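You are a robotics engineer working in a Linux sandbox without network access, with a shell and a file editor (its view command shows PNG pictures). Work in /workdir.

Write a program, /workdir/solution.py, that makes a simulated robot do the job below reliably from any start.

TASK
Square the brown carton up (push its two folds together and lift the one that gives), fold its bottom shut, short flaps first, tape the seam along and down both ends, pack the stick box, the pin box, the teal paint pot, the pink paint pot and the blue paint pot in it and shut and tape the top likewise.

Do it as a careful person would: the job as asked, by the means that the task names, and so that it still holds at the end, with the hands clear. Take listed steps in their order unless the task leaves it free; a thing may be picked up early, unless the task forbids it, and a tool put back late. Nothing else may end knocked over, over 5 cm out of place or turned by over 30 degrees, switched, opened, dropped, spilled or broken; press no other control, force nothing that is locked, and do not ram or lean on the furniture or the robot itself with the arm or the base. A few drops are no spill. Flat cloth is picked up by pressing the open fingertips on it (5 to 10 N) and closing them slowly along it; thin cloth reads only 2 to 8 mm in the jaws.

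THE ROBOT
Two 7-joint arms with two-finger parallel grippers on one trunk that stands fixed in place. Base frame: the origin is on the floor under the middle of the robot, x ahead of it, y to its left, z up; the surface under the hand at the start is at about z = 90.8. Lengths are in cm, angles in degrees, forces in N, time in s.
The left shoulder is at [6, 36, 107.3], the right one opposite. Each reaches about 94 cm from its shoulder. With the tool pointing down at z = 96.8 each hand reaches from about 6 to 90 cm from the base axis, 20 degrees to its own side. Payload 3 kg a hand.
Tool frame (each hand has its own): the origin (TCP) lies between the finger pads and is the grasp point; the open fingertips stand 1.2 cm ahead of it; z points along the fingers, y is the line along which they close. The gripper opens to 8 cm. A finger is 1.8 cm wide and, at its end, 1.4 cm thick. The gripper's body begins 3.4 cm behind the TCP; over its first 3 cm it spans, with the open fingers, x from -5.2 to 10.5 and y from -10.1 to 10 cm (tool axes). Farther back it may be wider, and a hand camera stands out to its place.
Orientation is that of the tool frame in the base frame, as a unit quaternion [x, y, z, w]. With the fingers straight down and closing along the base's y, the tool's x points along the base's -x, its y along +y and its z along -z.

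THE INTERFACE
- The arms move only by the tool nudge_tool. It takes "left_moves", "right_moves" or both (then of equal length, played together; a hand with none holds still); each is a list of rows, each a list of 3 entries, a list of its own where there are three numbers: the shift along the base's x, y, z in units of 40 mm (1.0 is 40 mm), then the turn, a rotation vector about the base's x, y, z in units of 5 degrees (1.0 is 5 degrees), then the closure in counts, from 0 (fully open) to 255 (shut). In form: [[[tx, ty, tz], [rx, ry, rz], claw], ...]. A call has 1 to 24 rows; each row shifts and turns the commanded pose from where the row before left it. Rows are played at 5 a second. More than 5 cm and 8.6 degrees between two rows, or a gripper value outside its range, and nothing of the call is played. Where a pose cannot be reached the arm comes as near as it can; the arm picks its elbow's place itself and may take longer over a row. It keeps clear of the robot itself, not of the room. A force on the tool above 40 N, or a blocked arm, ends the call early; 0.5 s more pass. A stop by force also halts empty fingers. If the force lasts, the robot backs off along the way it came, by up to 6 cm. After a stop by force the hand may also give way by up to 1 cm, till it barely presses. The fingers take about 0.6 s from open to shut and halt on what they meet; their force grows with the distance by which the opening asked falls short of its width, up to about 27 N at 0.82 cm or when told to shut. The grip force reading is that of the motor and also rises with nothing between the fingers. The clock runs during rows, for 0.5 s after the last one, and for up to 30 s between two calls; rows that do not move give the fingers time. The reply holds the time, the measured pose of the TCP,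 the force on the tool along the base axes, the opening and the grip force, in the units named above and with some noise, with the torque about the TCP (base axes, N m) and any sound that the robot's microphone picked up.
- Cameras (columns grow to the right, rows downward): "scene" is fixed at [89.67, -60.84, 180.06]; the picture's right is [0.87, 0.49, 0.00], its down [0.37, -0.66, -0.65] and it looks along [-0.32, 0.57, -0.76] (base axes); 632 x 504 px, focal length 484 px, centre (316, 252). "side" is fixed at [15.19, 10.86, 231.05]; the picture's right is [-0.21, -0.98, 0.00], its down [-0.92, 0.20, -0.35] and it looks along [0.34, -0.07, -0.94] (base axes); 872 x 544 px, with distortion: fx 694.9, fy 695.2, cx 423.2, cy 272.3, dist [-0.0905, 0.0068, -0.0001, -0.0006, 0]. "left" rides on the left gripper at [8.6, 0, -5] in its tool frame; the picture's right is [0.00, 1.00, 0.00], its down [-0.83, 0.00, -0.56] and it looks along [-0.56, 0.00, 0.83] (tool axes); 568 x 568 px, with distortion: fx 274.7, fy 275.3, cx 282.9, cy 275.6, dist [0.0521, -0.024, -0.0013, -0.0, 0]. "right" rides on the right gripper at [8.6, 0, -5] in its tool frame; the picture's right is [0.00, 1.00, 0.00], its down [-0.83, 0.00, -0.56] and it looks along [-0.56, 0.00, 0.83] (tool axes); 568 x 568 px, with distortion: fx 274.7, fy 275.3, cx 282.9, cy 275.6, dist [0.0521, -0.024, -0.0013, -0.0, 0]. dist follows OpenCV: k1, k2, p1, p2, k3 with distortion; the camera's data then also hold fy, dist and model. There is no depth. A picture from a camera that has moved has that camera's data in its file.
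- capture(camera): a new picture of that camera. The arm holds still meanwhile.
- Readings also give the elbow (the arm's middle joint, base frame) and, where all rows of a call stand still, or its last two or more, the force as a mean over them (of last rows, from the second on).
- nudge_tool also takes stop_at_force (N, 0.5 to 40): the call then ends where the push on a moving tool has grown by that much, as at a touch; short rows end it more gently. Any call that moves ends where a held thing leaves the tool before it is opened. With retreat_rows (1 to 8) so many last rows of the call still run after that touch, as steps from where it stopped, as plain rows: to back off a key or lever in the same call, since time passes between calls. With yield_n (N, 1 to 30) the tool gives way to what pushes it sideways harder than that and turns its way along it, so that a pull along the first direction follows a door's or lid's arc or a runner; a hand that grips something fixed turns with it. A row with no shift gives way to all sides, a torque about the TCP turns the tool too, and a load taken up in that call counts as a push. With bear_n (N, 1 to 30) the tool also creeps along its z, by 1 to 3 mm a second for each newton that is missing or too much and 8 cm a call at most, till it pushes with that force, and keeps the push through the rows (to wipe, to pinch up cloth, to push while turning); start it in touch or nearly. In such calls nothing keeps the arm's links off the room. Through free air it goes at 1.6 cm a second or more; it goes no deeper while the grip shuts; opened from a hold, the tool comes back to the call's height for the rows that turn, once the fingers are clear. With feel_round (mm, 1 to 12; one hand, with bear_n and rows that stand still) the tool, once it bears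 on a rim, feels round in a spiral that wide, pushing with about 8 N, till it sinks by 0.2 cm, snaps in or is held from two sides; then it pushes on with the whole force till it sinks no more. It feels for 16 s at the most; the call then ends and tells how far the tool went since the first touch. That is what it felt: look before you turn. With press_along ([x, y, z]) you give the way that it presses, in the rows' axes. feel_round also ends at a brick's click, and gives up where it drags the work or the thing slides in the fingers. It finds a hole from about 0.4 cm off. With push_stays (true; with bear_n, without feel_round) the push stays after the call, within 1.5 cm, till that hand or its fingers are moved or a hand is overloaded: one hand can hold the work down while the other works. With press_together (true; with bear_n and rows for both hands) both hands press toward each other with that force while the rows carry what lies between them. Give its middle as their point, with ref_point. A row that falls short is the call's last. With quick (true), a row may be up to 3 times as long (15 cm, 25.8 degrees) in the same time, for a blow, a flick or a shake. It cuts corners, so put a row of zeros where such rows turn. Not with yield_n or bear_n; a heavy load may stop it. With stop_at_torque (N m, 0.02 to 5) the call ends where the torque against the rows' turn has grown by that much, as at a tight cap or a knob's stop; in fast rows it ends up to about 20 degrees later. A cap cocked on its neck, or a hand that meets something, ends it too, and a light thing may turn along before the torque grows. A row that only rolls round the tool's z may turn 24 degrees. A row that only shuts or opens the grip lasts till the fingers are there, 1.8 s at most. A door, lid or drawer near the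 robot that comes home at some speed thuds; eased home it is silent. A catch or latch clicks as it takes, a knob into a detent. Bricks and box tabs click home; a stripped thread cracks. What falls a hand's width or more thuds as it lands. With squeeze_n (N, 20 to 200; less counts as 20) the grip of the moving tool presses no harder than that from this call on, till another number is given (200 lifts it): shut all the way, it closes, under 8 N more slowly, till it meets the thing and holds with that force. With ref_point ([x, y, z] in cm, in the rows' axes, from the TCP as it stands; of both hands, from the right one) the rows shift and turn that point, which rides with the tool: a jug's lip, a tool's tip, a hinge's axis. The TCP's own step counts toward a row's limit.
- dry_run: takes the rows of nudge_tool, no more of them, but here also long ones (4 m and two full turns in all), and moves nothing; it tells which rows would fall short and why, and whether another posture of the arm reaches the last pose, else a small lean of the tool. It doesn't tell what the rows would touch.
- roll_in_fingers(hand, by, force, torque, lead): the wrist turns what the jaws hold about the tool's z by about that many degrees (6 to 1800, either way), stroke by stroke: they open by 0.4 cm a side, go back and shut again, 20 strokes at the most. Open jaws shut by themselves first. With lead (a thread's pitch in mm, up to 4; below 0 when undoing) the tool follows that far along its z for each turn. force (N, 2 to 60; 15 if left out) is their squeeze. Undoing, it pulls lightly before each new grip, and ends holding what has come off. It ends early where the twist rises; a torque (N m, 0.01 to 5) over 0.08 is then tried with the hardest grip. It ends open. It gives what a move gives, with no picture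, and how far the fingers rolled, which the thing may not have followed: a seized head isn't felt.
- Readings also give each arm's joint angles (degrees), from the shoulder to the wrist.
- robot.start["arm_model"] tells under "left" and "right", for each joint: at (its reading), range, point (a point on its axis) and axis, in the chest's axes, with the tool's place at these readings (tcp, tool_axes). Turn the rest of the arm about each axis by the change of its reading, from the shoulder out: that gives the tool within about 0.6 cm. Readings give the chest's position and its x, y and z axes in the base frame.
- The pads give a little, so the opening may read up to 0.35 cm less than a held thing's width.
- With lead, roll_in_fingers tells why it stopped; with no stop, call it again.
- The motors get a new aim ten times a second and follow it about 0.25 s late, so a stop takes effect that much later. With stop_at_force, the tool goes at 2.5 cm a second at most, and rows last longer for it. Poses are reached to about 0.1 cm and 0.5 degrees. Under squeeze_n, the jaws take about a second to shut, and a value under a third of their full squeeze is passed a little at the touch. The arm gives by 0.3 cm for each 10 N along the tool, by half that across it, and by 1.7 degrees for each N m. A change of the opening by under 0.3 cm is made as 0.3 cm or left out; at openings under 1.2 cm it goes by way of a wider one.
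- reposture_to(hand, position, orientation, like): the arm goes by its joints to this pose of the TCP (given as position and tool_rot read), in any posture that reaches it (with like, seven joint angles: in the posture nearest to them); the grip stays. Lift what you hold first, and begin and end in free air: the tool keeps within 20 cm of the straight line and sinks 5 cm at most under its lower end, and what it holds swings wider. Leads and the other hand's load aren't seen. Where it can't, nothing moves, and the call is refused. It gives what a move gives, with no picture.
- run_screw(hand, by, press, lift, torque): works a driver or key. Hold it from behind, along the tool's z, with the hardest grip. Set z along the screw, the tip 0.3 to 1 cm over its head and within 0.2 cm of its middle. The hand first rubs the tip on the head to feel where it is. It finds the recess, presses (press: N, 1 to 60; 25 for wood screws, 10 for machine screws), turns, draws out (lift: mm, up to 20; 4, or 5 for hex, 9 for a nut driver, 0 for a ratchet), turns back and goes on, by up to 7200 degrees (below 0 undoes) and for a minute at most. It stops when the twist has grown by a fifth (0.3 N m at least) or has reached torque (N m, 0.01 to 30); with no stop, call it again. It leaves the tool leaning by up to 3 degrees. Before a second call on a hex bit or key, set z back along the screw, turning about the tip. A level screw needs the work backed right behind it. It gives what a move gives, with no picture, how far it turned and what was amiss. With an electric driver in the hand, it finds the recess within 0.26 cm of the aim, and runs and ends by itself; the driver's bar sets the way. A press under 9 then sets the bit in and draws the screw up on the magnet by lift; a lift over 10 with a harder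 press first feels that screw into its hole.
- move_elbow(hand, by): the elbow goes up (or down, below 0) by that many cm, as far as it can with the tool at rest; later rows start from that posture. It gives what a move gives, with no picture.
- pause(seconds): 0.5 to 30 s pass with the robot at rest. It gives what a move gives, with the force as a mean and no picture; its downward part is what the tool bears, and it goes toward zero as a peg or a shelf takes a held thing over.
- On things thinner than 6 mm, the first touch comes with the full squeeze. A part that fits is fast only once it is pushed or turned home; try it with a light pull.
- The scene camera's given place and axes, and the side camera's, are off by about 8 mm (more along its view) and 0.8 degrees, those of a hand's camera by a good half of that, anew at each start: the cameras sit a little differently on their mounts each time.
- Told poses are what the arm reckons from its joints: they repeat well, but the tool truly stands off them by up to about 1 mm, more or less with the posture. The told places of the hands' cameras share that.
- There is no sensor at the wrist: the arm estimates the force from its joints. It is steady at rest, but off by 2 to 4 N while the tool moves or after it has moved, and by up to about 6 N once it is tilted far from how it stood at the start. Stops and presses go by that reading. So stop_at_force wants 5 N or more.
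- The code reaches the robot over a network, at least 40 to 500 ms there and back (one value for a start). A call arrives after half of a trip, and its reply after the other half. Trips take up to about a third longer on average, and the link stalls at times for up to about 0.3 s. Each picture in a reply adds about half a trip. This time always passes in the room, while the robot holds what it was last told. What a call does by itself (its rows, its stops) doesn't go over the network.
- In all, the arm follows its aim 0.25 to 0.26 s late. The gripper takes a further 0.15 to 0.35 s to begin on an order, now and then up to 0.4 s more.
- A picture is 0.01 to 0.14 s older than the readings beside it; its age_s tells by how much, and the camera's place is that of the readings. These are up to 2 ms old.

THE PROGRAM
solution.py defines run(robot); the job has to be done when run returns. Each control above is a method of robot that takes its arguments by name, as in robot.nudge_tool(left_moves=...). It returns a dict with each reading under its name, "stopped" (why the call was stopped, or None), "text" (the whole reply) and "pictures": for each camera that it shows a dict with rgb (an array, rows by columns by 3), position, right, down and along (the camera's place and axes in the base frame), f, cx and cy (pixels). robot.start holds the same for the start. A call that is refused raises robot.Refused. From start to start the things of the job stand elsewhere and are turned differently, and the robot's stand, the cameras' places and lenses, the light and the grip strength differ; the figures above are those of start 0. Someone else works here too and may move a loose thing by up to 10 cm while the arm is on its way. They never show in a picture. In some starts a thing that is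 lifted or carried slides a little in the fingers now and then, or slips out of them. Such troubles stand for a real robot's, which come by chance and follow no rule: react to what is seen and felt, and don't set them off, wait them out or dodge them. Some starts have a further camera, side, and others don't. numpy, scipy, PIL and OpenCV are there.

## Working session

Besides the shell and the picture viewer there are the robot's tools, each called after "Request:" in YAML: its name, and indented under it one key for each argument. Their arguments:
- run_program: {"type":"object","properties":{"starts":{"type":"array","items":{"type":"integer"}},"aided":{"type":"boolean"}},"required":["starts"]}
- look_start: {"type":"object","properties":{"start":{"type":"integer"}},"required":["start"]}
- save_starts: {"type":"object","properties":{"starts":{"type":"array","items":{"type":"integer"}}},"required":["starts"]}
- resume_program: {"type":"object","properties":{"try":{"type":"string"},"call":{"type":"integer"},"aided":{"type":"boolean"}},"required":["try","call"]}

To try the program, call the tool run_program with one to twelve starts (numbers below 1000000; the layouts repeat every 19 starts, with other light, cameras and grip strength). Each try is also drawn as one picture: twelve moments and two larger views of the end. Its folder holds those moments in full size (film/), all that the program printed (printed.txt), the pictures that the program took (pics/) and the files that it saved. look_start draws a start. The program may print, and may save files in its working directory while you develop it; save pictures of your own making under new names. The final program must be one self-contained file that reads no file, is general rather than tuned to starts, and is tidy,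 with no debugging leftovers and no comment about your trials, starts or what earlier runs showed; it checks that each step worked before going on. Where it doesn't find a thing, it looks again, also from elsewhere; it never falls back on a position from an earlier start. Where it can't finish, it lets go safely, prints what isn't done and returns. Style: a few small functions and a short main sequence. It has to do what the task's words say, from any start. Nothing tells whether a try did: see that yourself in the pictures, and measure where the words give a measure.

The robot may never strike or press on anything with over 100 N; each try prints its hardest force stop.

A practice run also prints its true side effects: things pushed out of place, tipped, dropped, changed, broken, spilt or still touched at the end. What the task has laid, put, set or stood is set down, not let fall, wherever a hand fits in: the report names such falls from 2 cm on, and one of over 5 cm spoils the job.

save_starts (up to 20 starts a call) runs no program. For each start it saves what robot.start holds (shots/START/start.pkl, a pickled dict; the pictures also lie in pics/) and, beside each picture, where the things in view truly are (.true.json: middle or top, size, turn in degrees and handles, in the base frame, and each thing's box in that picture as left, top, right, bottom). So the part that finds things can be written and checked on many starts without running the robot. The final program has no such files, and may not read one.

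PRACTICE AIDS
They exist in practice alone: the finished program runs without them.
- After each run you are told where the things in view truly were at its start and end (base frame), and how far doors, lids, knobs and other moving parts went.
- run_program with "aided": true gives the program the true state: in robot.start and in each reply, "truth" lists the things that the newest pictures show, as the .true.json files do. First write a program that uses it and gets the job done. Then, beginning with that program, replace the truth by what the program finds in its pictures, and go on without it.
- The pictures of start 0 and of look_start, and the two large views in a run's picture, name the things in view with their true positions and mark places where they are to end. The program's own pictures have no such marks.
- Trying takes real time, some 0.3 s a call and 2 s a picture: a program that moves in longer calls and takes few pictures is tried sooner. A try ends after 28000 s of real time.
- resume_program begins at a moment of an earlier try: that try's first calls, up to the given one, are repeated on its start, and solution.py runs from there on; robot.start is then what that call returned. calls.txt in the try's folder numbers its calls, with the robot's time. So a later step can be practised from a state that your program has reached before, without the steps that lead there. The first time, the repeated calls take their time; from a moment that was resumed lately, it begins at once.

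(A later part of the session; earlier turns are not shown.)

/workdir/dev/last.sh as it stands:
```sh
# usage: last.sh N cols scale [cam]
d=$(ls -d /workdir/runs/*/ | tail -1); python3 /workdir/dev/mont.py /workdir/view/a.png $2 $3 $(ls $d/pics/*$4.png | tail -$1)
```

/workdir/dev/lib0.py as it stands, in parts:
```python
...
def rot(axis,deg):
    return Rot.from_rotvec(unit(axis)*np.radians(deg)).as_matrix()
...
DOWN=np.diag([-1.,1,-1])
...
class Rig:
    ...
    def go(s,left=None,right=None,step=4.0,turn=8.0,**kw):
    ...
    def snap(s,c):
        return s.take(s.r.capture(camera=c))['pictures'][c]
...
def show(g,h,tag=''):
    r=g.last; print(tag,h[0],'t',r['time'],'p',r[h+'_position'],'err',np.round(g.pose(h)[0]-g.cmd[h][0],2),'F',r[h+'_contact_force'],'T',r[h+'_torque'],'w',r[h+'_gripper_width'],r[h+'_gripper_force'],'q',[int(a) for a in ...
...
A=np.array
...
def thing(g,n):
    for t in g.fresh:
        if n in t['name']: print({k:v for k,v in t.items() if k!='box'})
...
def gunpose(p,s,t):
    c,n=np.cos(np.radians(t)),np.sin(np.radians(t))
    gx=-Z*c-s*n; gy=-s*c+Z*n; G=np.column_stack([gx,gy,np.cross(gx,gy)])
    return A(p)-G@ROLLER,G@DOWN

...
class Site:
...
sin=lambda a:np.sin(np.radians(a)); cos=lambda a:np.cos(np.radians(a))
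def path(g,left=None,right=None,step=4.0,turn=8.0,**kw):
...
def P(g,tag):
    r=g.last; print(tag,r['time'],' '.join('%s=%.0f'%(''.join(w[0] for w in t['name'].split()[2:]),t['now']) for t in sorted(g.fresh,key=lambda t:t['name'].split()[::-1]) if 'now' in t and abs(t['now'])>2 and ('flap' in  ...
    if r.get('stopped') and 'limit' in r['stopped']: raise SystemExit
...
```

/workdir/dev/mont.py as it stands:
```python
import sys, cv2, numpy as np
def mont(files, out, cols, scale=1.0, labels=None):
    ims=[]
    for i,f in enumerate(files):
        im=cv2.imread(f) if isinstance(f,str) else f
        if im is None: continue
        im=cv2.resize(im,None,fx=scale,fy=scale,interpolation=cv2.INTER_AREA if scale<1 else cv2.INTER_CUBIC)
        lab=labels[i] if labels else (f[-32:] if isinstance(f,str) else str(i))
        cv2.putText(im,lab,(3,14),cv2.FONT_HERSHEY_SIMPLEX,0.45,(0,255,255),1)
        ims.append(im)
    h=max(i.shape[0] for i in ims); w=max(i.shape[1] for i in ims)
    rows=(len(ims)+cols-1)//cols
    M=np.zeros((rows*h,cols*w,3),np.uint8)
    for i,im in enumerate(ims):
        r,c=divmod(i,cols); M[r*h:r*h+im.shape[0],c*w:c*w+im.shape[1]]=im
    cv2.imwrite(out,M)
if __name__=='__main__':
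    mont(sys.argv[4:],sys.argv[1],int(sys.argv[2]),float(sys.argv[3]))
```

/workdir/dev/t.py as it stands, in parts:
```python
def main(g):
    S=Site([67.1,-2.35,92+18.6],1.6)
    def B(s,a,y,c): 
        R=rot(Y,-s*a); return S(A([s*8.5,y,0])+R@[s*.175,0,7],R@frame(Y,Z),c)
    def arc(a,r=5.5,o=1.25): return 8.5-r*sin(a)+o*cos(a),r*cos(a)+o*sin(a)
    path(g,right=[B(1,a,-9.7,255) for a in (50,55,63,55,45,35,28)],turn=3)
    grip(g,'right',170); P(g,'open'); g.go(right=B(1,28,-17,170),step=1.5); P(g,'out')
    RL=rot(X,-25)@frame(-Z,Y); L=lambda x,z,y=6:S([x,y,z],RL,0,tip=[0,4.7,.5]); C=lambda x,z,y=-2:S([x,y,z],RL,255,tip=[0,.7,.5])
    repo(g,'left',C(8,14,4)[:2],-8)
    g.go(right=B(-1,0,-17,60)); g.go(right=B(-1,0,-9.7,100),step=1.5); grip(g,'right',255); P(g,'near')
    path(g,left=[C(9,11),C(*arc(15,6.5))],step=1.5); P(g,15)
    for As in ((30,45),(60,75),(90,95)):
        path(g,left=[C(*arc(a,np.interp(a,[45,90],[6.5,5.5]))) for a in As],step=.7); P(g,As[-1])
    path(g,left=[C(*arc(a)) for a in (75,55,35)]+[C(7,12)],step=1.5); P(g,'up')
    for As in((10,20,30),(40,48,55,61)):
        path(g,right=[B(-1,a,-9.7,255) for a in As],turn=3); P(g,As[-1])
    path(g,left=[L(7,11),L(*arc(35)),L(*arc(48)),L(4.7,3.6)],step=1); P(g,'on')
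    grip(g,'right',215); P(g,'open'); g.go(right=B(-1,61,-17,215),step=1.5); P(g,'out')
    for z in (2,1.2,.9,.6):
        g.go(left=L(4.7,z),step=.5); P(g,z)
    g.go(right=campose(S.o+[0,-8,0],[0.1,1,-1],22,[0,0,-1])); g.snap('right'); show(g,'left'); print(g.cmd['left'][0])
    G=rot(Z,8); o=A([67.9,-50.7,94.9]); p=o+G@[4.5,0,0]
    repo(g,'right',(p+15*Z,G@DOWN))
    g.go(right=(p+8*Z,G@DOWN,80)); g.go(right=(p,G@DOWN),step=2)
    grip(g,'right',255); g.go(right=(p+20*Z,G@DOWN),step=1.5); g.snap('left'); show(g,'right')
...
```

Request:
resume_program:
  try: "024_start6"
  call: 77
  aided: true

```text
start 6: the program crashed; ended at 148 s after 4 calls; force stops 0; side effects: none; picture: runs/027_start6/film.png
truly, at the start (base frame, cm): brown carton middle [71.6, -4.2, 92.2], turned -90.0 degrees; stick box middle [86.7, 21.0, 93.4], turned 1.0 degrees; brown carton inside top [67.1, -4.2, 100.8], turned -90.0 degrees; pin box middle [69.1, 33.3, 93.8], turned -5.0 degrees; teal paint pot middle [91.1, 13.1, 94.0], turned -58.0 degrees; pink paint pot middle [90.3, 0.0, 94.0], turned -87.0 degrees; blue paint pot middle [55.0, -49.4, 94.0], turned 129.0 degrees; brown carton right bottom flap middle [62.6, -24.7, 92.5], turned to -0.0 degrees (shut 90.0, open 0.0); brown carton back bottom flap middle [62.2, -21.2, 93.2], turned to 0.0 degrees (shut 90.0, open 0.0); brown carton right wall middle [71.6, -24.8, 92.5], turned to 2.0 degrees (shut 90.0, open 0.0); brown carton back wall middle [71.6, -21.2, 93.2], turned to 178.0 degrees (shut 90.0, open 0.0); brown carton right top flap middle [80.6, -24.7, 92.5], turned to -0.0 degrees (shut 90.0, open 0.0); brown carton back top flap middle [80.9, -21.2, 93.2], turned to 0.0 degrees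 (shut 90.0, open 0.0); blue tape gun middle [76.9, -47.7, 94.9], turned 8.0 degrees; brown carton front bottom flap middle [62.2, -4.2, 92.2], turned to 0.0 degrees (shut 90.0, open 0.0); brown carton left bottom flap middle [62.6, -0.7, 92.9], turned to 0.0 degrees (shut 90.0, open 0.0)
truly, at the end (base frame, cm): brown carton middle [58.5, -2.4, 105.6], turned -88.0 degrees; stick box middle [86.7, 21.0, 93.4], turned 1.0 degrees; brown carton inside top [67.1, -2.1, 110.1], turned -88.0 degrees; pin box middle [69.1, 33.3, 93.8], turned -5.0 degrees; teal paint pot middle [91.1, 13.1, 94.0], turned -58.0 degrees; pink paint pot middle [90.3, 0.0, 94.0], turned -87.0 degrees; blue paint pot middle [55.0, -49.4, 94.0], turned 129.0 degrees; brown carton right bottom flap middle [67.4, -10.2, 110.6], turned to 86.8 degrees (shut 90.0, open 0.0); brown carton right wall middle [67.5, -14.5, 105.6], turned to 88.8 degrees (shut 90.0, open 0.0); brown carton front bottom flap middle [58.5, -2.4, 115.0], turned to 0.0 degrees (shut 90.0, open 0.0); brown carton back bottom flap middle [73.8, -2.3, 114.5], turned to 27.6 degrees (shut 90.0, open 0.0); brown carton left bottom flap middle [66.8, 5.6, 110.9], turned to 82.6 degrees (shut 90.0, open 0.0); brown carton back wall middle [75.8, -2.2, 105.6], turned to 91.2 degrees (shut 90.0, open 0.0); brown carton right top flap middle [67.5, -14.5, 96.7], turned to -0.0 degrees (shut 90.0, open 0.0); brown carton left wall middle [66.8, 9.9, 105.6], turned to 88.8 degrees (shut 90.0, open 0.0); brown carton back top flap middle [75.7, -2.2, 96.3], turned to 1.0 degrees (shut 90.0, open 0.0)
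truly, parts that move: brown carton right bottom flap turns from 90 (shut) to 0 (open) degrees: -0 at the start, -0 to 87.8 on the way, 86.8 at the end; brown carton back bottom flap turns from 90 (shut) to 0 (open) degrees: 0 at the start, 0 to 44 on the way, 27.6 at the end; brown carton right wall turns from 90 (shut) to 0 (open) degrees: 2 at the start, 2 to 88.9 on the way, 88.8 at the end; brown carton back wall turns from 90 (shut) to 0 (open) degrees: 178 at the start, 91.1 to 178 on the way, 91.2 at the end; brown carton right top flap turns from 90 (shut) to 0 (open) degrees: -0 at the start, -0 to -0 on the way, -0 at the end; brown carton back top flap turns from 90 (shut) to 0 (open) degrees: 0 at the start, 0 to 1 on the way, 1 at the end; brown carton front bottom flap turns from 90 (shut) to 0 (open) degrees: 0 at the start, 0 to 0 on the way, 0 at the end; brown carton left bottom flap turns from 90 (shut) to 0 (open) degrees: 0 at the start, 0 to 85.8 on the way, 82.6 at the end
open 145.5 bbf=28 lbf=83 rbf=87 rw=89 ([58.5, -2.4, 105.6], -88.0) [-0.8, 0.5, -0.2] [0.6, -2.8, -3.4]
out 147.3 bbf=28 lbf=83 rbf=87 rw=89 ([58.5, -2.4, 105.6], -88.0) [-0.2, 0.9, -1.1] [1.5, -2.3, -2.6]
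IK err 0.5967502538869831
Traceback (most recent call last):
  File "solution.py", line 174, in run
    try: main(Rig(robot))
         ~~~~^^^^^^^^^^^^
  File "solution.py", line 156, in main
    repo(g,'left',C(8,14,4)[:2],-8)
    ~~~~^^^^^^^^^^^^^^^^^^^^^^^^^^^
  File "solution.py", line 112, in repo
    r=g.take(g.r.reposture_to(hand=h,position=list(map(float,pose[0])),orientation=list(Rot.from_matrix(pose[1]).as_quat()),like=list(q)))
             ~~~~~~~~~~~~~~~~^^^^^^^^^^^^^^^^^^^^^^^^^^^^^^^^^^^^^^^^^^^^^^^^^^^^^^^^^^^^^^^^^^^^^^^^^^^^^^^^^^^^^^^^^^^^^^^^^^^^^^^^^^^^
Refused: it found no way there; nothing moved
```

```bash
cd /workdir; d=$(ls -d runs/* | tail -1); echo $d; head -6 $d/printed.txt; tail -2 $d/calls.txt; sh dev/last.sh 2 2 .9
```

```text
runs/027_start6
open 145.5 bbf=28 lbf=83 rbf=87 rw=89 ([58.5, -2.4, 105.6], -88.0) [-0.8, 0.5, -0.2] [0.6, -2.8, -3.4]
out 147.3 bbf=28 lbf=83 rbf=87 rw=89 ([58.5, -2.4, 105.6], -88.0) [-0.2, 0.9, -1.1] [1.5, -2.3, -2.6]
IK err 0.5967502538869831
Traceback (most recent call last):
79 145.5 s nudge_tool
80 147.3 s nudge_toolls: cannot access '/workdir/runs/027_start6//pics/*.png': No such file or directory
Traceback (most recent call last):
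  File "/workdir/dev/mont.py", line 18, in <module>
    mont(sys.argv[4:],sys.argv[1],int(sys.argv[2]),float(sys.argv[3]))
    ~~~~^^^^^^^^^^^^^^^^^^^^^^^^^^^^^^^^^^^^^^^^^^^^^^^^^^^^^^^^^^^^^^
  File "/workdir/dev/mont.py", line 11, in mont
    h=max(i.shape[0] for i in ims); w=max(i.shape[1] for i in ims)
ValueError: max() iterable argument is empty
```

View /workdir/view/a.png

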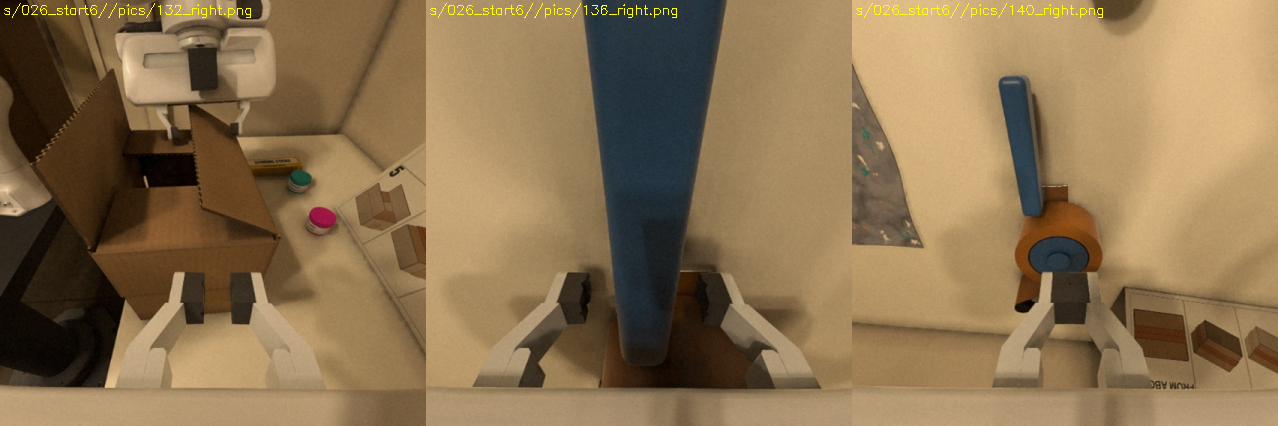

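```bash
cd /workdir; python3 - <<'E'
s=open('dev/t.py').read()
s=s.replace("C(8,14,4)","C(3,13,6)").replace("lambda x,z,y=-2:S([x,y,z],RL,255","lambda x,z,y=1:S([x,y,z],rot(Y,-10)@RL,255").replace("C(7,12)","C(5,11,5)")
open('dev/t.py','w').write(s)
E
cat dev/lib0.py dev/t.py > solution.py
```

```text
(no output)
```

Request:
resume_program:
  try: "024_start6"
  call: 77
  aided: true

```text
start 6: the program ran to its end; ended at 201 s after 29 calls; force stops 0; side effects: kit carton back bottom is still touched; kit carton front bottom is still touched; kit gun is still touched; picture: runs/028_start6/film.png
truly, at the start (base frame, cm): brown carton middle [71.6, -4.2, 92.2], turned -90.0 degrees; stick box middle [86.7, 21.0, 93.4], turned 1.0 degrees; brown carton inside top [67.1, -4.2, 100.8], turned -90.0 degrees; pin box middle [69.1, 33.3, 93.8], turned -5.0 degrees; teal paint pot middle [91.1, 13.1, 94.0], turned -58.0 degrees; pink paint pot middle [90.3, 0.0, 94.0], turned -87.0 degrees; blue paint pot middle [55.0, -49.4, 94.0], turned 129.0 degrees; brown carton right bottom flap middle [62.6, -24.7, 92.5], turned to -0.0 degrees (shut 90.0, open 0.0); brown carton back bottom flap middle [62.2, -21.2, 93.2], turned to 0.0 degrees (shut 90.0, open 0.0); brown carton right wall middle [71.6, -24.8, 92.5], turned to 2.0 degrees (shut 90.0, open 0.0); brown carton back wall middle [71.6, -21.2, 93.2], turned to 178.0 degrees (shut 90.0, open 0.0); brown carton right top flap middle [80.6, -24.7, 92.5], turned to -0.0 degrees (shut 90.0, open 0.0); brown carton back top flap middle [80.9, -21.2, 93.2], turned to 0.0 degrees (shut 90.0, open 0.0); blue tape gun middle [76.9, -47.7, 94.9], turned 8.0 degrees; brown carton front bottom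 flap middle [62.2, -4.2, 92.2], turned to 0.0 degrees (shut 90.0, open 0.0); brown carton left bottom flap middle [62.6, -0.7, 92.9], turned to 0.0 degrees (shut 90.0, open 0.0)
truly, at the end (base frame, cm): brown carton middle [58.5, -2.3, 105.6], turned -88.0 degrees; stick box middle [86.7, 21.0, 93.4], turned 1.0 degrees; brown carton inside top [67.2, -2.0, 110.1], turned -88.0 degrees; pin box middle [69.1, 33.3, 93.8], turned -5.0 degrees; teal paint pot middle [91.1, 13.1, 94.0], turned -58.0 degrees; pink paint pot middle [90.3, 0.0, 94.0], turned -87.0 degrees; blue paint pot middle [55.0, -49.4, 94.0], turned 129.0 degrees; brown carton left bottom flap middle [67.0, 5.8, 110.3], turned to 89.7 degrees (shut 90.0, open 0.0); brown carton front bottom flap middle [62.9, -2.1, 110.7], turned to 90.0 degrees (shut 90.0, open 0.0); blue tape gun middle [76.9, -47.7, 114.9], turned 8.0 degrees; brown carton back bottom flap middle [71.6, -2.0, 110.7], turned to 89.6 degrees (shut 90.0, open 0.0); brown carton left wall middle [66.9, 10.1, 105.6], turned to 89.5 degrees (shut 90.0, open 0.0); brown carton back wall middle [75.9, -1.9, 105.6], turned to 90.5 degrees (shut 90.0, open 0.0); brown carton right bottom flap middle [67.5, -10.0, 110.3], turned to 89.7 degrees (shut 90.0, open 0.0); brown carton left top flap middle [66.9, 10.1, 96.7], turned to 0.0 degrees (shut 90.0, open 0.0); brown carton front top flap middle [58.7, -2.3, 96.3], turned to 1.5 degrees (shut 90.0, open 0.0)
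truly, parts that move: brown carton right bottom flap turns from 90 (shut) to 0 (open) degrees: -0 at the start, -0 to 89.7 on the way, 89.7 at the end; brown carton back bottom flap turns from 90 (shut) to 0 (open) degrees: 0 at the start, 0 to 90 on the way, 89.6 at the end; brown carton right wall turns from 90 (shut) to 0 (open) degrees: 2 at the start, 2 to 89.5 on the way, 89.5 at the end; brown carton back wall turns from 90 (shut) to 0 (open) degrees: 178 at the start, 90.5 to 178 on the way, 90.5 at the end; brown carton right top flap turns from 90 (shut) to 0 (open) degrees: -0 at the start, -0 to -0 on the way, -0 at the end; brown carton back top flap turns from 90 (shut) to 0 (open) degrees: 0 at the start, 0 to 2.2 on the way, 1 at the end; brown carton front bottom flap turns from 90 (shut) to 0 (open) degrees: 0 at the start, -0.4 to 90 on the way, 90 at the end; brown carton left bottom flap turns from 90 (shut) to 0 (open) degrees: 0 at the start, 0 to 89.7 on the way, 89.7 at the end
open 145.5 bbf=28 lbf=82 rbf=87 rw=89 ([58.4, -2.3, 105.6], -88.0) [0.3, 0.9, -0.8] [0.5, -2.9, -3.6]
out 147.3 bbf=28 lbf=82 rbf=87 rw=89 ([58.4, -2.3, 105.6], -88.0) [1.0, 0.3, -1.6] [1.5, -2.3, -2.6]
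repo [ 29  16  -7  79  23  67 -74] l t 149.8 p [69.14, 3.93, 123.92] err [-0.02  0.01 -0.  ] F [-0.5, -1.1, -0.4] T [0.11, 0.16, -0.22] w 8.0 0.1 q [30, 16, -9, 79, 23, 67, -74]
near 155.5 bbf=27 lbf=82 rbf=87 rw=89 ([58.4, -2.3, 105.6], -88.0) [0.7, -0.5, 0.0] [1.7, -2.8, -2.8]
15 158.2 bbf=27 lbf=82 rbf=87 rw=89 ([58.4, -2.3, 105.6], -88.0) [1.3, -0.6, 2.6] [2.1, -4.0, -2.9]
45 160.2 bbf=43 lbf=84 rbf=89 ftf=4 rw=88 ([57.2, -2.4, 105.6], -84.0) [11.3, 5.9, 2.7] [-6.7, -7.8, -2.2]
75 162.2 bbf=76 fbf=2 lbf=88 rbf=89 ftf=3 rw=88 ([57.3, -2.5, 105.6], -84.0) [5.2, 3.7, 3.8] [-3.9, -6.1, -1.9]
95 163.8 bbf=90 lbf=90 rbf=90 ftf=3 rw=88 ([57.3, -2.5, 105.6], -84.0) [5.8, 2.2, 10.1] [-4.1, -5.9, -2.6]
up 166.8 bbf=45 lbf=85 rbf=88 rw=88 ([58.4, -2.3, 105.6], -88.0) [0.9, -0.3, -0.3] [1.4, -3.8, -2.6]
30 170.0 bbf=43 fbf=28 lbf=86 rbf=87 btf=2 rw=89 ([58.7, -2.3, 105.7], -89.0) [1.1, -0.7, -1.1] [-0.4, -3.0, 0.8]
61 173.1 bbf=43 fbf=60 lbf=88 rbf=88 rw=90 ([58.7, -2.2, 105.6], -89.0) [1.0, -0.3, -0.7] [2.1, -3.9, 1.5]
on 176.5 bbf=62 fbf=60 lbf=88 rbf=88 rw=90 ([58.6, -2.2, 105.6], -89.0) [3.4, 1.4, 5.1] [0.0, -3.6, -0.5]
open 178.7 bbf=62 fbf=59 lbf=88 rbf=88 rw=90 ([58.6, -2.3, 105.6], -88.0) [1.6, 0.8, 6.1] [2.4, -2.6, -1.0]
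out 180.5 bbf=62 fbf=58 lbf=88 rbf=88 rw=90 ([58.6, -2.3, 105.6], -88.0) [1.9, 1.3, 6.0] [1.6, -2.0, -1.8]
2 182.0 bbf=74 fbf=72 lbf=89 rbf=89 rw=90 ([58.7, -2.3, 105.6], -88.0) [1.8, -1.3, 11.9] [1.9, -1.8, -1.5]
1.2 183.2 bbf=81 fbf=80 lbf=89 rbf=89 rw=90 ([58.6, -2.3, 105.6], -88.0) [1.0, -0.3, 13.5] [1.8, -1.8, -1.8]
0.9 184.2 bbf=85 fbf=85 lbf=90 rbf=90 rw=90 ([58.6, -2.3, 105.6], -88.0) [1.2, -1.0, 13.1] [1.9, -1.9, -1.6]
0.6 185.1 bbf=88 fbf=88 lbf=90 rbf=90 rw=90 ([58.6, -2.3, 105.6], -88.0) [1.5, -1.2, 14.0] [1.7, -2.0, -1.6]
 l t 187.5 p [66.91, 3.87, 112.39] err [-0.02  0.01  0.74] F [0.1, 0.4, 12.4] T [-0.13, 0.19, -0.1] w 7.89 0.1 q [26, 17, -4, 91, 27, 62, -77]
[ 66.92657007   3.85888743 111.65315389]
repo [-11  22   0  83   0  74 -19] r t 190.9 p [72.35, -50.06, 109.85] err [-0.01  0.01 -0.05] F [0.4, -0.1, -1.1] T [-0.16, 0.01, -0.18] w 1.24 0.1 q [-10, 23, -1, 83, 0, 74, -20]
 r t 200.5 p [72.28, -50.07, 114.92] err [-0.08  0.    0.02] F [1.6, 0.6, -6.4] T [-0.15, 0.4, -0.34] w 2.21 27.8 q [-10, 22, -1, 75, 0, 81, -20]
```

```bash
cd /workdir; d=$(ls -d runs/* | tail -1); echo $d; head -6 $d/printed.txt; tail -2 $d/calls.txt; rm view/a.png; sh dev/last.sh 2 2 .9
```

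```text
runs/028_start6
open 145.5 bbf=28 lbf=82 rbf=87 rw=89 ([58.4, -2.3, 105.6], -88.0) [0.3, 0.9, -0.8] [0.5, -2.9, -3.6]
out 147.3 bbf=28 lbf=82 rbf=87 rw=89 ([58.4, -2.3, 105.6], -88.0) [1.0, 0.3, -1.6] [1.5, -2.3, -2.6]
repo [ 29  16  -7  79  23  67 -74] l t 149.8 p [69.14, 3.93, 123.92] err [-0.02  0.01 -0.  ] F [-0.5, -1.1, -0.4] T [0.11, 0.16, -0.22] w 8.0 0.1 q [30, 16, -9, 79, 23, 67, -74]
near 155.5 bbf=27 lbf=82 rbf=87 rw=89 ([58.4, -2.3, 105.6], -88.0) [0.7, -0.5, 0.0] [1.7, -2.8, -2.8]
15 158.2 bbf=27 lbf=82 rbf=87 rw=89 ([58.4, -2.3, 105.6], -88.0) [1.3, -0.6, 2.6] [2.1, -4.0, -2.9]
45 160.2 bbf=43 lbf=84 rbf=89 ftf=4 rw=88 ([57.2, -2.4, 105.6], -84.0) [11.3, 5.9, 2.7] [-6.7, -7.8, -2.2]
105 200.5 s nudge_tool
106 200.8 s capture
```

View /workdir/view/a.png

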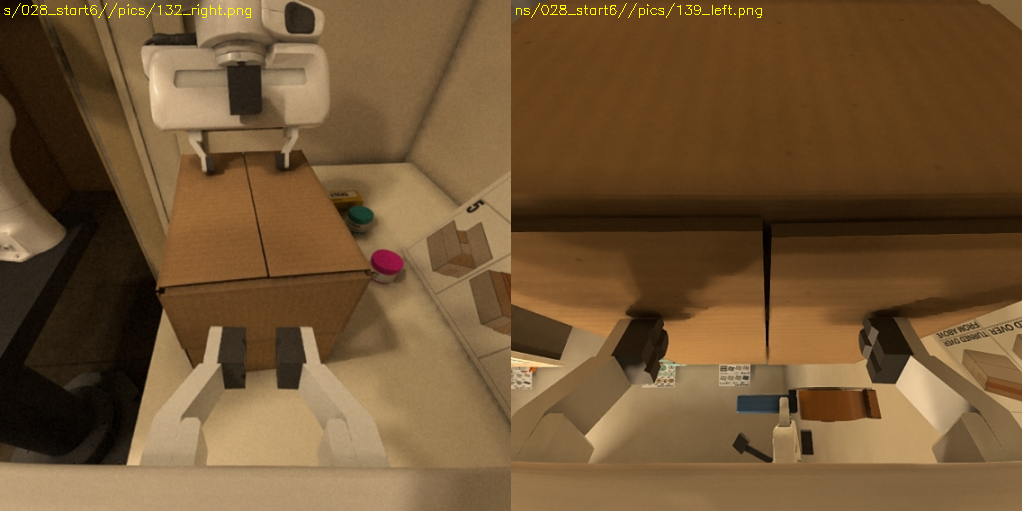

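```bash
cd /workdir; cp dev/t.py dev/t_long2.py
cat > dev/t.py <<'E'
def main(g):
    S=Site([67.2,-2.1,92+18.95],1.5)
    def Gp(y,z,f): return gunpose(S.o+S.R@[0,y,z],S.R@Y,f)
    def Q(tag):
        P(g,tag); ex={k:v for k,v in g.last.items() if not k.startswith(('left_','right_','chest')) and k not in('text','time','truth','pictures','stopped')}
        if ex: print(ex)
    g.go(left=(g.cmd['left'][0]-[0,0,.3],g.cmd['left'][1]))
    g.go(right=Gp(-30,5,-45)); show(g,'right')
    g.go(right=Gp(-15,-6,-45),step=2); show(g,'right'); Q('near'); thing(g,'gun')
    for y in (-13.8,-13.4,-13,-12.6,-12.2):
        g.go(right=Gp(y,-6,-45),step=.3); Q(y)
    g.snap('scene')
    for z in (-5,-4,-2,0):
        g.go(right=Gp(y,z,-45),step=.4); Q(z)
    g.snap('scene')
    path(g,right=[Gp(-12.3,.5,-45),Gp(-11.5,.5,-40)],step=.4); Q('top')
    for y,f in ((-10,-20),(-8,-10),(-6,-10)):
        g.go(right=Gp(y,.9,f),step=.4,turn=3); Q(y)
    g.snap('scene'); g.snap('left'); print(g.last['text'])
def run(robot):
    try: main(Rig(robot))
    except SystemExit: pass
E
cat dev/lib0.py dev/t.py > solution.py
```

```text
(no output)
```

Request:
resume_program:
  try: "028_start6"
  call: 105
  aided: true

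```text
start 6: the program ran to its end; ended at 240 s after 20 calls; force stops 0; side effects: kit carton back bottom is still touched; kit carton front bottom is still touched; kit gun is still touched; picture: runs/029_start6/film.png
truly, at the start (base frame, cm): brown carton middle [71.6, -4.2, 92.2], turned -90.0 degrees; stick box middle [86.7, 21.0, 93.4], turned 1.0 degrees; brown carton inside top [67.1, -4.2, 100.8], turned -90.0 degrees; pin box middle [69.1, 33.3, 93.8], turned -5.0 degrees; teal paint pot middle [91.1, 13.1, 94.0], turned -58.0 degrees; pink paint pot middle [90.3, 0.0, 94.0], turned -87.0 degrees; blue paint pot middle [55.0, -49.4, 94.0], turned 129.0 degrees; brown carton right bottom flap middle [62.6, -24.7, 92.5], turned to -0.0 degrees (shut 90.0, open 0.0); brown carton back bottom flap middle [62.2, -21.2, 93.2], turned to 0.0 degrees (shut 90.0, open 0.0); brown carton right wall middle [71.6, -24.8, 92.5], turned to 2.0 degrees (shut 90.0, open 0.0); brown carton back wall middle [71.6, -21.2, 93.2], turned to 178.0 degrees (shut 90.0, open 0.0); brown carton right top flap middle [80.6, -24.7, 92.5], turned to -0.0 degrees (shut 90.0, open 0.0); brown carton back top flap middle [80.9, -21.2, 93.2], turned to 0.0 degrees (shut 90.0, open 0.0); blue tape gun middle [76.9, -47.7, 94.9], turned 8.0 degrees; brown carton front bottom flap middle [62.2, -4.2, 92.2], turned to 0.0 degrees (shut 90.0, open 0.0); brown carton left bottom flap middle [62.6, -0.7, 92.9], turned to 0.0 degrees (shut 90.0, open 0.0)
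truly, at the end (base frame, cm): brown carton middle [58.5, -2.3, 105.6], turned -88.0 degrees; stick box middle [86.7, 21.0, 93.4], turned 1.0 degrees; brown carton inside top [67.2, -2.0, 110.1], turned -88.0 degrees; pin box middle [69.1, 33.3, 93.8], turned -5.0 degrees; teal paint pot middle [91.1, 13.1, 94.0], turned -58.0 degrees; pink paint pot middle [90.3, 0.0, 94.0], turned -87.0 degrees; blue paint pot middle [55.0, -49.4, 94.0], turned 129.0 degrees; brown carton left bottom flap middle [67.0, 5.8, 110.3], turned to 90.0 degrees (shut 90.0, open 0.0); brown carton front bottom flap middle [62.8, -2.1, 110.7], turned to 90.3 degrees (shut 90.0, open 0.0); blue tape gun middle [69.4, -16.2, 124.8], turned 27.0 degrees; brown carton back bottom flap middle [71.6, -2.0, 110.7], turned to 90.2 degrees (shut 90.0, open 0.0); brown carton left wall middle [66.9, 10.1, 105.6], turned to 89.5 degrees (shut 90.0, open 0.0); brown carton back wall middle [75.9, -1.9, 105.6], turned to 90.5 degrees (shut 90.0, open 0.0); brown carton right bottom flap middle [67.4, -9.9, 110.3], turned to 90.0 degrees (shut 90.0, open 0.0); brown carton left top flap middle [66.9, 10.1, 96.7], turned to 0.0 degrees (shut 90.0, open 0.0); brown carton front top flap middle [58.6, -2.3, 96.3], turned to 1.6 degrees (shut 90.0, open 0.0)
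truly, parts that move: brown carton right bottom flap turns from 90 (shut) to 0 (open) degrees: -0 at the start, -0 to 90 on the way, 90 at the end; brown carton back bottom flap turns from 90 (shut) to 0 (open) degrees: 0 at the start, 0 to 90.3 on the way, 90.2 at the end; brown carton right wall turns from 90 (shut) to 0 (open) degrees: 2 at the start, 2 to 89.5 on the way, 89.5 at the end; brown carton back wall turns from 90 (shut) to 0 (open) degrees: 178 at the start, 90.5 to 178 on the way, 90.5 at the end; brown carton right top flap turns from 90 (shut) to 0 (open) degrees: -0 at the start, -0 to -0 on the way, -0 at the end; brown carton back top flap turns from 90 (shut) to 0 (open) degrees: 0 at the start, 0 to 2.2 on the way, 0.8 at the end; brown carton front bottom flap turns from 90 (shut) to 0 (open) degrees: 0 at the start, -0.4 to 90.3 on the way, 90.3 at the end; brown carton left bottom flap turns from 90 (shut) to 0 (open) degrees: 0 at the start, 0 to 90 on the way, 90 at the end
.0) [0.2, 0.3, 15.7] [0.3, -3.3, -5.8]
{"right joints allow a turn about the tool's z of": [170.0, -200.0]}
-12.2 219.1 bbf=90 fbf=90 lbf=90 rbf=90 rw=90 ([58.5, -2.3, 105.6], -88.0) [1.0, 0.2, 15.5] [2.0, -4.7, -5.6]
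{"right joints allow a turn about the tool's z of": [170.0, -200.0]}
-5 220.9 bbf=90 fbf=90 lbf=90 rbf=90 rw=90 ([58.5, -2.3, 105.6], -88.0) [0.2, 0.8, 15.9] [0.5, -4.3, -5.9]
{"right joints allow a turn about the tool's z of": [180.0, -210.0]}
-4 222.2 bbf=90 fbf=90 lbf=90 rbf=90 rw=90 ([58.5, -2.3, 105.6], -88.0) [-0.4, 1.0, 16.3] [0.6, -5.9, -5.4]
{"right joints allow a turn about the tool's z of": [180.0, -210.0]}
-2 224.0 bbf=90 fbf=90 lbf=90 rbf=90 rw=90 ([58.5, -2.3, 105.6], -88.0) [0.7, 0.7, 15.5] [0.2, -3.9, -6.1]
{"right joints allow a turn about the tool's z of": [180.0, -220.0]}
0 225.8 bbf=90 fbf=90 lbf=90 rbf=90 rw=90 ([58.5, -2.3, 105.6], -88.0) [0.5, 0.6, 15.7] [1.7, -2.8, -5.9]
{"right joints allow a turn about the tool's z of": [180.0, -220.0]}
top 228.6 bbf=90 fbf=90 lbf=90 rbf=90 rw=90 ([58.5, -2.3, 105.6], -88.0) [0.8, -1.1, 15.9] [2.1, -2.8, -5.4]
{"right joints allow a turn about the tool's z of": [190.0, -230.0]}
-10 233.5 bbf=90 fbf=90 lbf=90 rbf=90 rw=90 ([58.5, -2.3, 105.6], -88.0) [1.5, -0.8, 15.4] [1.1, -1.8, -7.2]
{"right joints allow a turn about the tool's z of": [210.0, -190.0]}
-8 237.1 bbf=90 fbf=90 lbf=90 rbf=90 rw=90 ([58.5, -2.3, 105.6], -88.0) [0.6, -0.3, 16.2] [0.6, -3.2, -6.4]
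{"right joints allow a turn about the tool's z of": [220.0, -170.0]}
-6 239.0 bbf=90 fbf=90 lbf=90 rbf=90 rw=90 ([58.5, -2.3, 105.6], -88.0) [0.8, 0.1, 16.0] [0.7, -2.1, -5.2]
{"right joints allow a turn about the tool's z of": [220.0, -160.0]}
time: 239.0
left_position: [66.89, 3.86, 112.3]
left_tool_rot: [0.681, 0.699, -0.152, 0.159]
left_contact_force: [0.8, 0.1, 16.0]
left_torque: [-0.14, 0.25, -0.45]
left_gripper_width: 7.94
left_gripper_force: 0.0
left_joint angles: [26.0, 17.6, -4.0, 91.6, 27.5, 62.7, -77.2]
left_elbow: [21.91, 28.9, 134.9]
right_position: [67.51, -15.33, 129.69]
right_tool_rot: [0.714, -0.06, 0.694, -0.067]
right_contact_force: [0.7, -2.1, -5.2]
right_torque: [-0.21, -0.18, 0.08]
right_gripper_width: 2.21
right_gripper_force: 27.7
right_joint angles: [-77.8, 32.8, 111.2, 119.4, -133.1, 45.8, -61.5]
right_elbow: [16.6, -48.62, 135.51]
right joints allow a turn about the tool's z of: [220.0, -160.0]
chest position: [-0.03, 0.02, 107.31]
chest axes: [[1.0, 0.0, 0.0002], [0.0, 1.0, 0.0], [-0.0002, 0.0, 1.0]]
```

```bash
cd /workdir; d=$(ls -d runs/* | tail -1); echo $d; head -12 $d/printed.txt | cut -c1-200; tail -2 $d/calls.txt; rm view/a.png; sh dev/last.sh 4 2 1
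```

```text
runs/029_start6
 r t 208.6 p [68.48, -47.79, 127.05] err [ 0.08 -0.04  0.03] F [1.4, -1.9, -7.3] T [-0.32, -0.51, -0.04] w 2.21 28.4 q [-97, 70, 105, 118, -146, 22, -54]
STOP None ['row 10 (row 10: joint 5 at its end (1 is at the shoulder); short by 1.8 cm and 0.0 degrees)']
 r t 211.4 p [68.19, -34.3, 117.03] err [0. 0. 0.] F [1.4, -0.9, -5.8] T [-0.33, -0.1, -0.06] w 2.21 27.9 q [-87, 75, 100, 132, -163, 44, -42]
near 211.4 bbf=90 fbf=90 lbf=90 rbf=90 rw=90 ([58.5, -2.3, 105.6], -88.0) [0.1, 1.0, 15.3] [1.4, -0.9, -5.8]
{'right hand out of reach, approached as far as the arm can': 'row 10 (row 10: joint 5 at its end (1 is at the shoulder); short by 1.8 cm and 0.0 degrees)', "right joints allow a turn about the tool's
{'name': 'blue tape gun', 'centre': [70.0, -32.2, 112.5], 'size': [30.7, 12.5, 5.8], 'yaw': 63.0, 'tilt': 104, 'foot_top_z': [97.2, 127.8], 'handles': [[66.9, -37.3, 120.0]]}
-13.8 214.1 bbf=90 fbf=90 lbf=90 rbf=90 rw=90 ([58.5, -2.3, 105.6], -88.0) [0.2, 0.5, 15.7] [1.7, -2.7, -6.1]
{"right joints allow a turn about the tool's z of": [170.0, -190.0]}
-13.4 215.4 bbf=90 fbf=90 lbf=90 rbf=90 rw=90 ([58.5, -2.3, 105.6], -88.0) [0.1, 0.5, 15.9] [0.7, -2.3, -5.4]
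{"right joints allow a turn about the tool's z of": [170.0, -190.0]}
-13 216.7 bbf=90 fbf=90 lbf=90 rbf=90 rw=90 ([58.5, -2.3, 105.6], -88.0) [0.5, 0.3, 15.5] [1.0, -2.0, -6.0]
{"right joints allow a turn about the tool's z of": [170.0, -190.0]}
124 239.4 s capture
125 239.8 s capture
```

View /workdir/view/a.png

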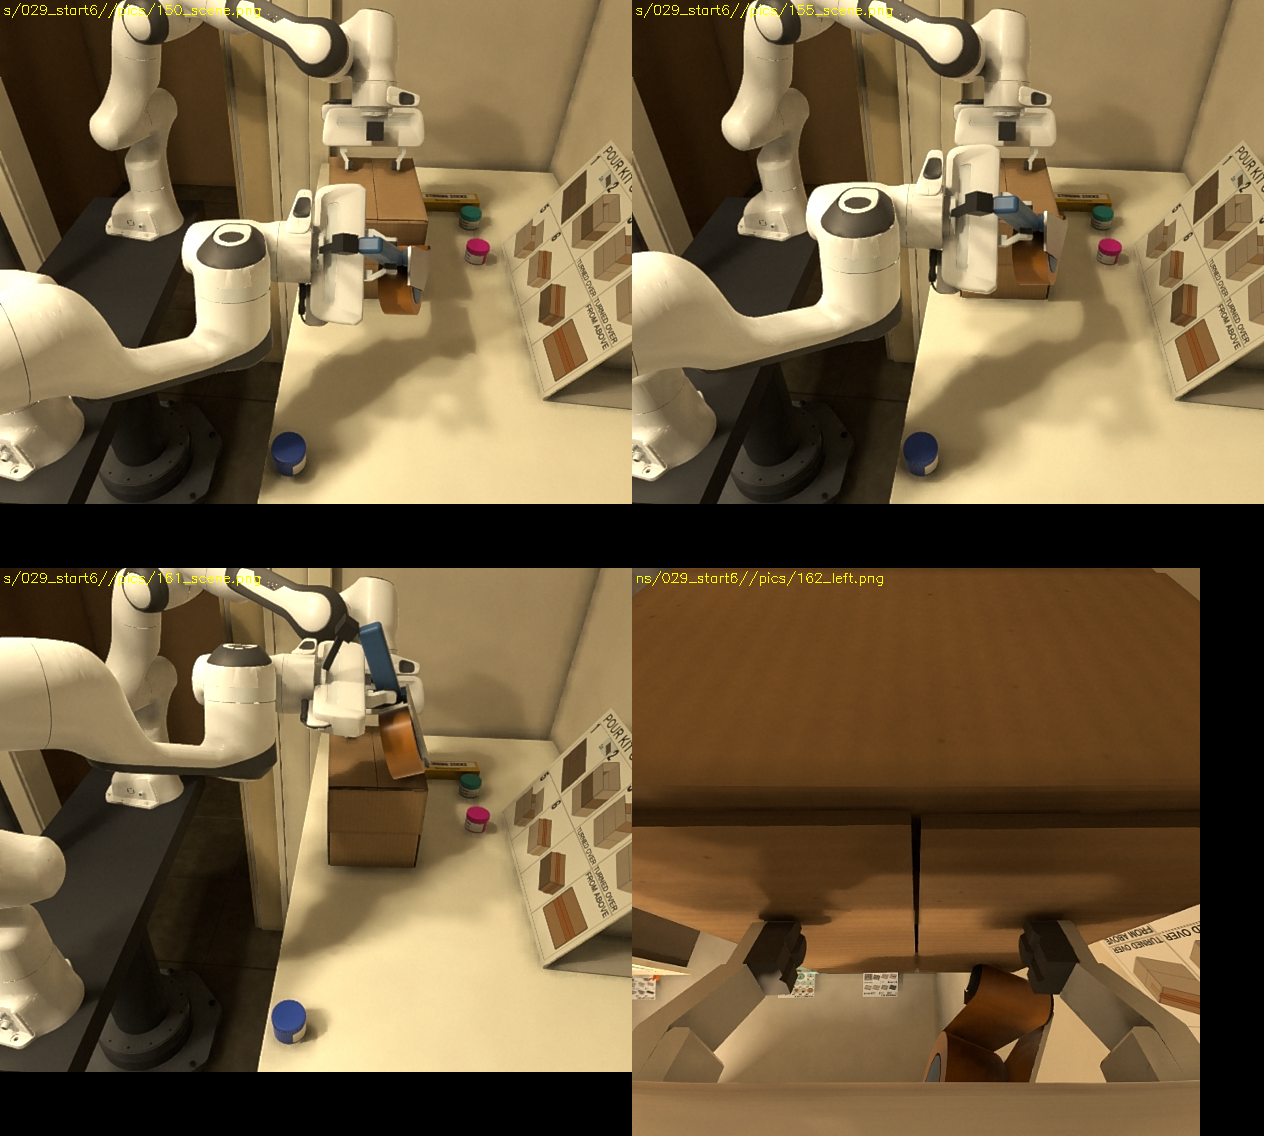

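```bash
cd /workdir
cat >> dev/lib0.py <<'E'
def gunpose(p,s,t,sw=20,gx0=4.4):
    c,n=np.cos(np.radians(t)),np.sin(np.radians(t))
    gx=-Z*c-s*n; gy=-s*c+Z*n; G=np.column_stack([gx,gy,np.cross(gx,gy)])
    return A(p)-G@[23.4-gx0,-3.25,-.1],G@rot(Y,-sw)@DOWN
E
python3 - <<'E'
s=open('dev/t.py').read()
s=s.replace("('left_','right_','chest')","('left','right','chest')").replace("    g.go(left=(g.cmd['left'][0]-[0,0,.3],g.cmd['left'][1]))\n","").replace("g.go(right=Gp(-30,5,-45))","g.go(right=Gp(-8,4,-20),step=2,turn=4); g.go(right=Gp(-15,4,-35),step=2,turn=4)").replace("-45","-35").replace("-40","-35").replace("; print(g.last['text'])","")
open('dev/t.py','w').write(s)
E
cat dev/lib0.py dev/t.py > solution.py
```

```text
(no output)
```

Request:
resume_program:
  try: "029_start6"
  call: 123
  aided: true

```text
start 6: the program ran to its end; ended at 271 s after 20 calls; force stops 0; side effects: kit carton back bottom is still touched; kit carton front bottom is still touched; kit gun is still touched; picture: runs/030_start6/film.png
truly, at the start (base frame, cm): brown carton middle [71.6, -4.2, 92.2], turned -90.0 degrees; stick box middle [86.7, 21.0, 93.4], turned 1.0 degrees; brown carton inside top [67.1, -4.2, 100.8], turned -90.0 degrees; pin box middle [69.1, 33.3, 93.8], turned -5.0 degrees; teal paint pot middle [91.1, 13.1, 94.0], turned -58.0 degrees; pink paint pot middle [90.3, 0.0, 94.0], turned -87.0 degrees; blue paint pot middle [55.0, -49.4, 94.0], turned 129.0 degrees; brown carton right bottom flap middle [62.6, -24.7, 92.5], turned to -0.0 degrees (shut 90.0, open 0.0); brown carton back bottom flap middle [62.2, -21.2, 93.2], turned to 0.0 degrees (shut 90.0, open 0.0); brown carton right wall middle [71.6, -24.8, 92.5],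 turned to 2.0 degrees (shut 90.0, open 0.0); brown carton back wall middle [71.6, -21.2, 93.2], turned to 178.0 degrees (shut 90.0, open 0.0); brown carton right top flap middle [80.6, -24.7, 92.5], turned to -0.0 degrees (shut 90.0, open 0.0); brown carton back top flap middle [80.9, -21.2, 93.2], turned to 0.0 degrees (shut 90.0, open 0.0); blue tape gun middle [76.9, -47.7, 94.9], turned 8.0 degrees; brown carton front bottom flap middle [62.2, -4.2, 92.2], turned to 0.0 degrees (shut 90.0, open 0.0); brown carton left bottom flap middle [62.6, -0.7, 92.9], turned to 0.0 degrees (shut 90.0, open 0.0)
truly, at the end (base frame, cm): brown carton middle [58.6, -2.2, 105.6], turned -88.0 degrees; stick box middle [86.7, 21.0, 93.4], turned 1.0 degrees; brown carton inside top [67.2, -2.0, 110.1], turned -88.0 degrees; teal paint pot middle [91.1, 13.1, 94.0], turned -58.0 degrees; pink paint pot middle [90.3, 0.0, 94.0], turned -87.0 degrees; blue paint pot middle [55.0, -49.4, 94.0], turned 129.0 degrees; brown carton left bottom flap middle [67.0, 5.8, 110.3], turned to 90.0 degrees (shut 90.0, open 0.0); brown carton front bottom flap middle [62.9, -2.1, 110.7], turned to 90.3 degrees (shut 90.0, open 0.0); brown carton back bottom flap middle [71.6, -2.0, 110.7], turned to 90.2 degrees (shut 90.0, open 0.0); blue tape gun middle [67.7, -17.7, 125.0], turned -98.0 degrees; brown carton left wall middle [66.9, 10.1, 105.6], turned to 89.5 degrees (shut 90.0, open 0.0); brown carton back wall middle [75.9, -1.9, 105.6], turned to 90.5 degrees (shut 90.0, open 0.0); brown carton right bottom flap middle [67.5, -9.9, 110.3], turned to 90.0 degrees (shut 90.0, open 0.0); brown carton left top flap middle [66.9, 10.1, 96.7], turned to 0.0 degrees (shut 90.0, open 0.0);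 brown carton front top flap middle [58.7, -2.2, 96.3], turned to 1.4 degrees (shut 90.0, open 0.0); brown carton back top flap middle [75.8, -1.9, 96.3], turned to 0.9 degrees (shut 90.0, open 0.0)
truly, parts that move: brown carton right bottom flap turns from 90 (shut) to 0 (open) degrees: -0 at the start, -0 to 90 on the way, 90 at the end; brown carton back bottom flap turns from 90 (shut) to 0 (open) degrees: 0 at the start, 0 to 90.3 on the way, 90.2 at the end; brown carton right wall turns from 90 (shut) to 0 (open) degrees: 2 at the start, 2 to 89.5 on the way, 89.5 at the end; brown carton back wall turns from 90 (shut) to 0 (open) degrees: 178 at the start, 90.5 to 178 on the way, 90.5 at the end; brown carton right top flap turns from 90 (shut) to 0 (open) degrees: -0 at the start, -0 to -0 on the way, -0 at the end; brown carton back top flap turns from 90 (shut) to 0 (open) degrees: 0 at the start, 0 to 1 on the way, 0.9 at the end; brown carton front bottom flap turns from 90 (shut) to 0 (open) degrees: 0 at the start, 0 to 90.3 on the way, 90.3 at the end; brown carton left bottom flap turns from 90 (shut) to 0 (open) degrees: 0 at the start, 0 to 90 on the way, 90 at the end
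 r t 243.2 p [67.82, -30.56, 128.64] err [-0.03  0.09 -0.01] F [1.0, -2.3, -6.8] T [-0.31, -0.08, -0.08] w 2.21 28.1 q [-89, 53, 108, 120, -108, 24, -81]
 r t 245.1 p [67.9, -30.66, 118.67] err [ 0.05 -0.01  0.02] F [0.2, -2.2, -5.0] T [-0.17, -0.12, 0.14] w 2.21 27.7 q [-87, 60, 100, 125, -130, 26, -67]
near 245.1 bbf=90 fbf=90 lbf=90 rbf=90 ([58.5, -2.3, 105.6], -88.0) [1.3, -0.6, 15.3] [0.2, -2.2, -5.0]
{'name': 'blue tape gun', 'centre': [68.1, -29.3, 113.6], 'size': [30.7, 12.5, 5.8], 'yaw': 89.0, 'tilt': 91, 'foot_top_z': [97.4, 129.8], 'handles': [[68.0, -33.2, 122.3]]}
-13.8 246.9 bbf=90 fbf=90 lbf=90 rbf=90 ([58.5, -2.3, 105.6], -88.0) [1.4, -0.7, 15.2] [0.2, -2.9, -5.7]
-13.4 248.1 bbf=90 fbf=90 lbf=90 rbf=90 ([58.5, -2.3, 105.6], -88.0) [1.2, -0.7, 15.5] [1.3, -4.0, -6.3]
-13 249.3 bbf=90 fbf=90 lbf=90 rbf=90 ([58.5, -2.3, 105.6], -88.0) [1.0, -0.1, 15.4] [0.9, -7.3, -5.1]
-12.6 250.4 bbf=90 fbf=90 lbf=90 rbf=90 ([58.5, -2.3, 105.6], -88.0) [1.3, -0.3, 15.3] [1.5, -8.3, -6.2]
-12.2 251.6 bbf=90 fbf=90 lbf=90 rbf=90 rw=90 ([58.5, -2.3, 105.6], -88.0) [1.2, -0.2, 15.3] [1.1, -8.0, -5.6]
-5 253.4 bbf=90 fbf=90 lbf=90 rbf=90 ([58.5, -2.3, 105.6], -88.0) [1.2, -0.3, 15.4] [1.7, -6.9, -7.1]
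-4 254.8 bbf=90 fbf=90 lbf=90 rbf=90 ([58.5, -2.3, 105.6], -88.0) [1.2, -0.1, 15.3] [1.0, -6.5, -6.8]
-2 256.5 bbf=90 fbf=90 lbf=90 rbf=90 ([58.5, -2.3, 105.6], -88.0) [1.4, -0.4, 15.1] [1.2, -6.2, -6.7]
{'heard': 'rip'}
0 258.3 bbf=90 fbf=90 lbf=90 rbf=90 ([58.5, -2.3, 105.6], -88.0) [1.3, -0.2, 15.2] [1.5, -5.3, -6.1]
{'heard': 'rip'}
top 260.3 bbf=90 fbf=90 lbf=90 rbf=90 ([58.6, -2.3, 105.6], -88.0) [1.1, 0.5, 15.4] [2.6, -8.3, -4.2]
-10 264.4 bbf=90 fbf=90 lbf=90 rbf=90 ([58.6, -2.2, 105.6], -88.0) [1.2, 0.4, 15.0] [1.7, -8.0, -6.4]
-8 268.0 bbf=90 fbf=90 lbf=90 rbf=90 ([58.6, -2.2, 105.6], -88.0) [0.5, 1.8, 15.4] [2.6, -9.1, -6.6]
-6 270.0 bbf=90 fbf=90 lbf=90 rbf=90 ([58.6, -2.2, 105.6], -88.0) [0.8, 2.1, 15.1] [0.8, -10.4, -5.9]
```

```bash
cd /workdir; d=$(ls -d runs/* | tail -1); echo $d; head -6 $d/printed.txt | cut -c1-200; tail -2 $d/calls.txt; rm view/a.png; sh dev/last.sh 2 2 1
```

```text
runs/030_start6
 r t 243.2 p [67.82, -30.56, 128.64] err [-0.03  0.09 -0.01] F [1.0, -2.3, -6.8] T [-0.31, -0.08, -0.08] w 2.21 28.1 q [-89, 53, 108, 120, -108, 24, -81]
 r t 245.1 p [67.9, -30.66, 118.67] err [ 0.05 -0.01  0.02] F [0.2, -2.2, -5.0] T [-0.17, -0.12, 0.14] w 2.21 27.7 q [-87, 60, 100, 125, -130, 26, -67]
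near 245.1 bbf=90 fbf=90 lbf=90 rbf=90 ([58.5, -2.3, 105.6], -88.0) [1.3, -0.6, 15.3] [0.2, -2.2, -5.0]
{'name': 'blue tape gun', 'centre': [68.1, -29.3, 113.6], 'size': [30.7, 12.5, 5.8], 'yaw': 89.0, 'tilt': 91, 'foot_top_z': [97.4, 129.8], 'handles': [[68.0, -33.2, 122.3]]}
-13.8 246.9 bbf=90 fbf=90 lbf=90 rbf=90 ([58.5, -2.3, 105.6], -88.0) [1.4, -0.7, 15.2] [0.2, -2.9, -5.7]
-13.4 248.1 bbf=90 fbf=90 lbf=90 rbf=90 ([58.5, -2.3, 105.6], -88.0) [1.2, -0.7, 15.5] [1.3, -4.0, -6.3]
142 270.2 s capture
143 270.6 s capture
```

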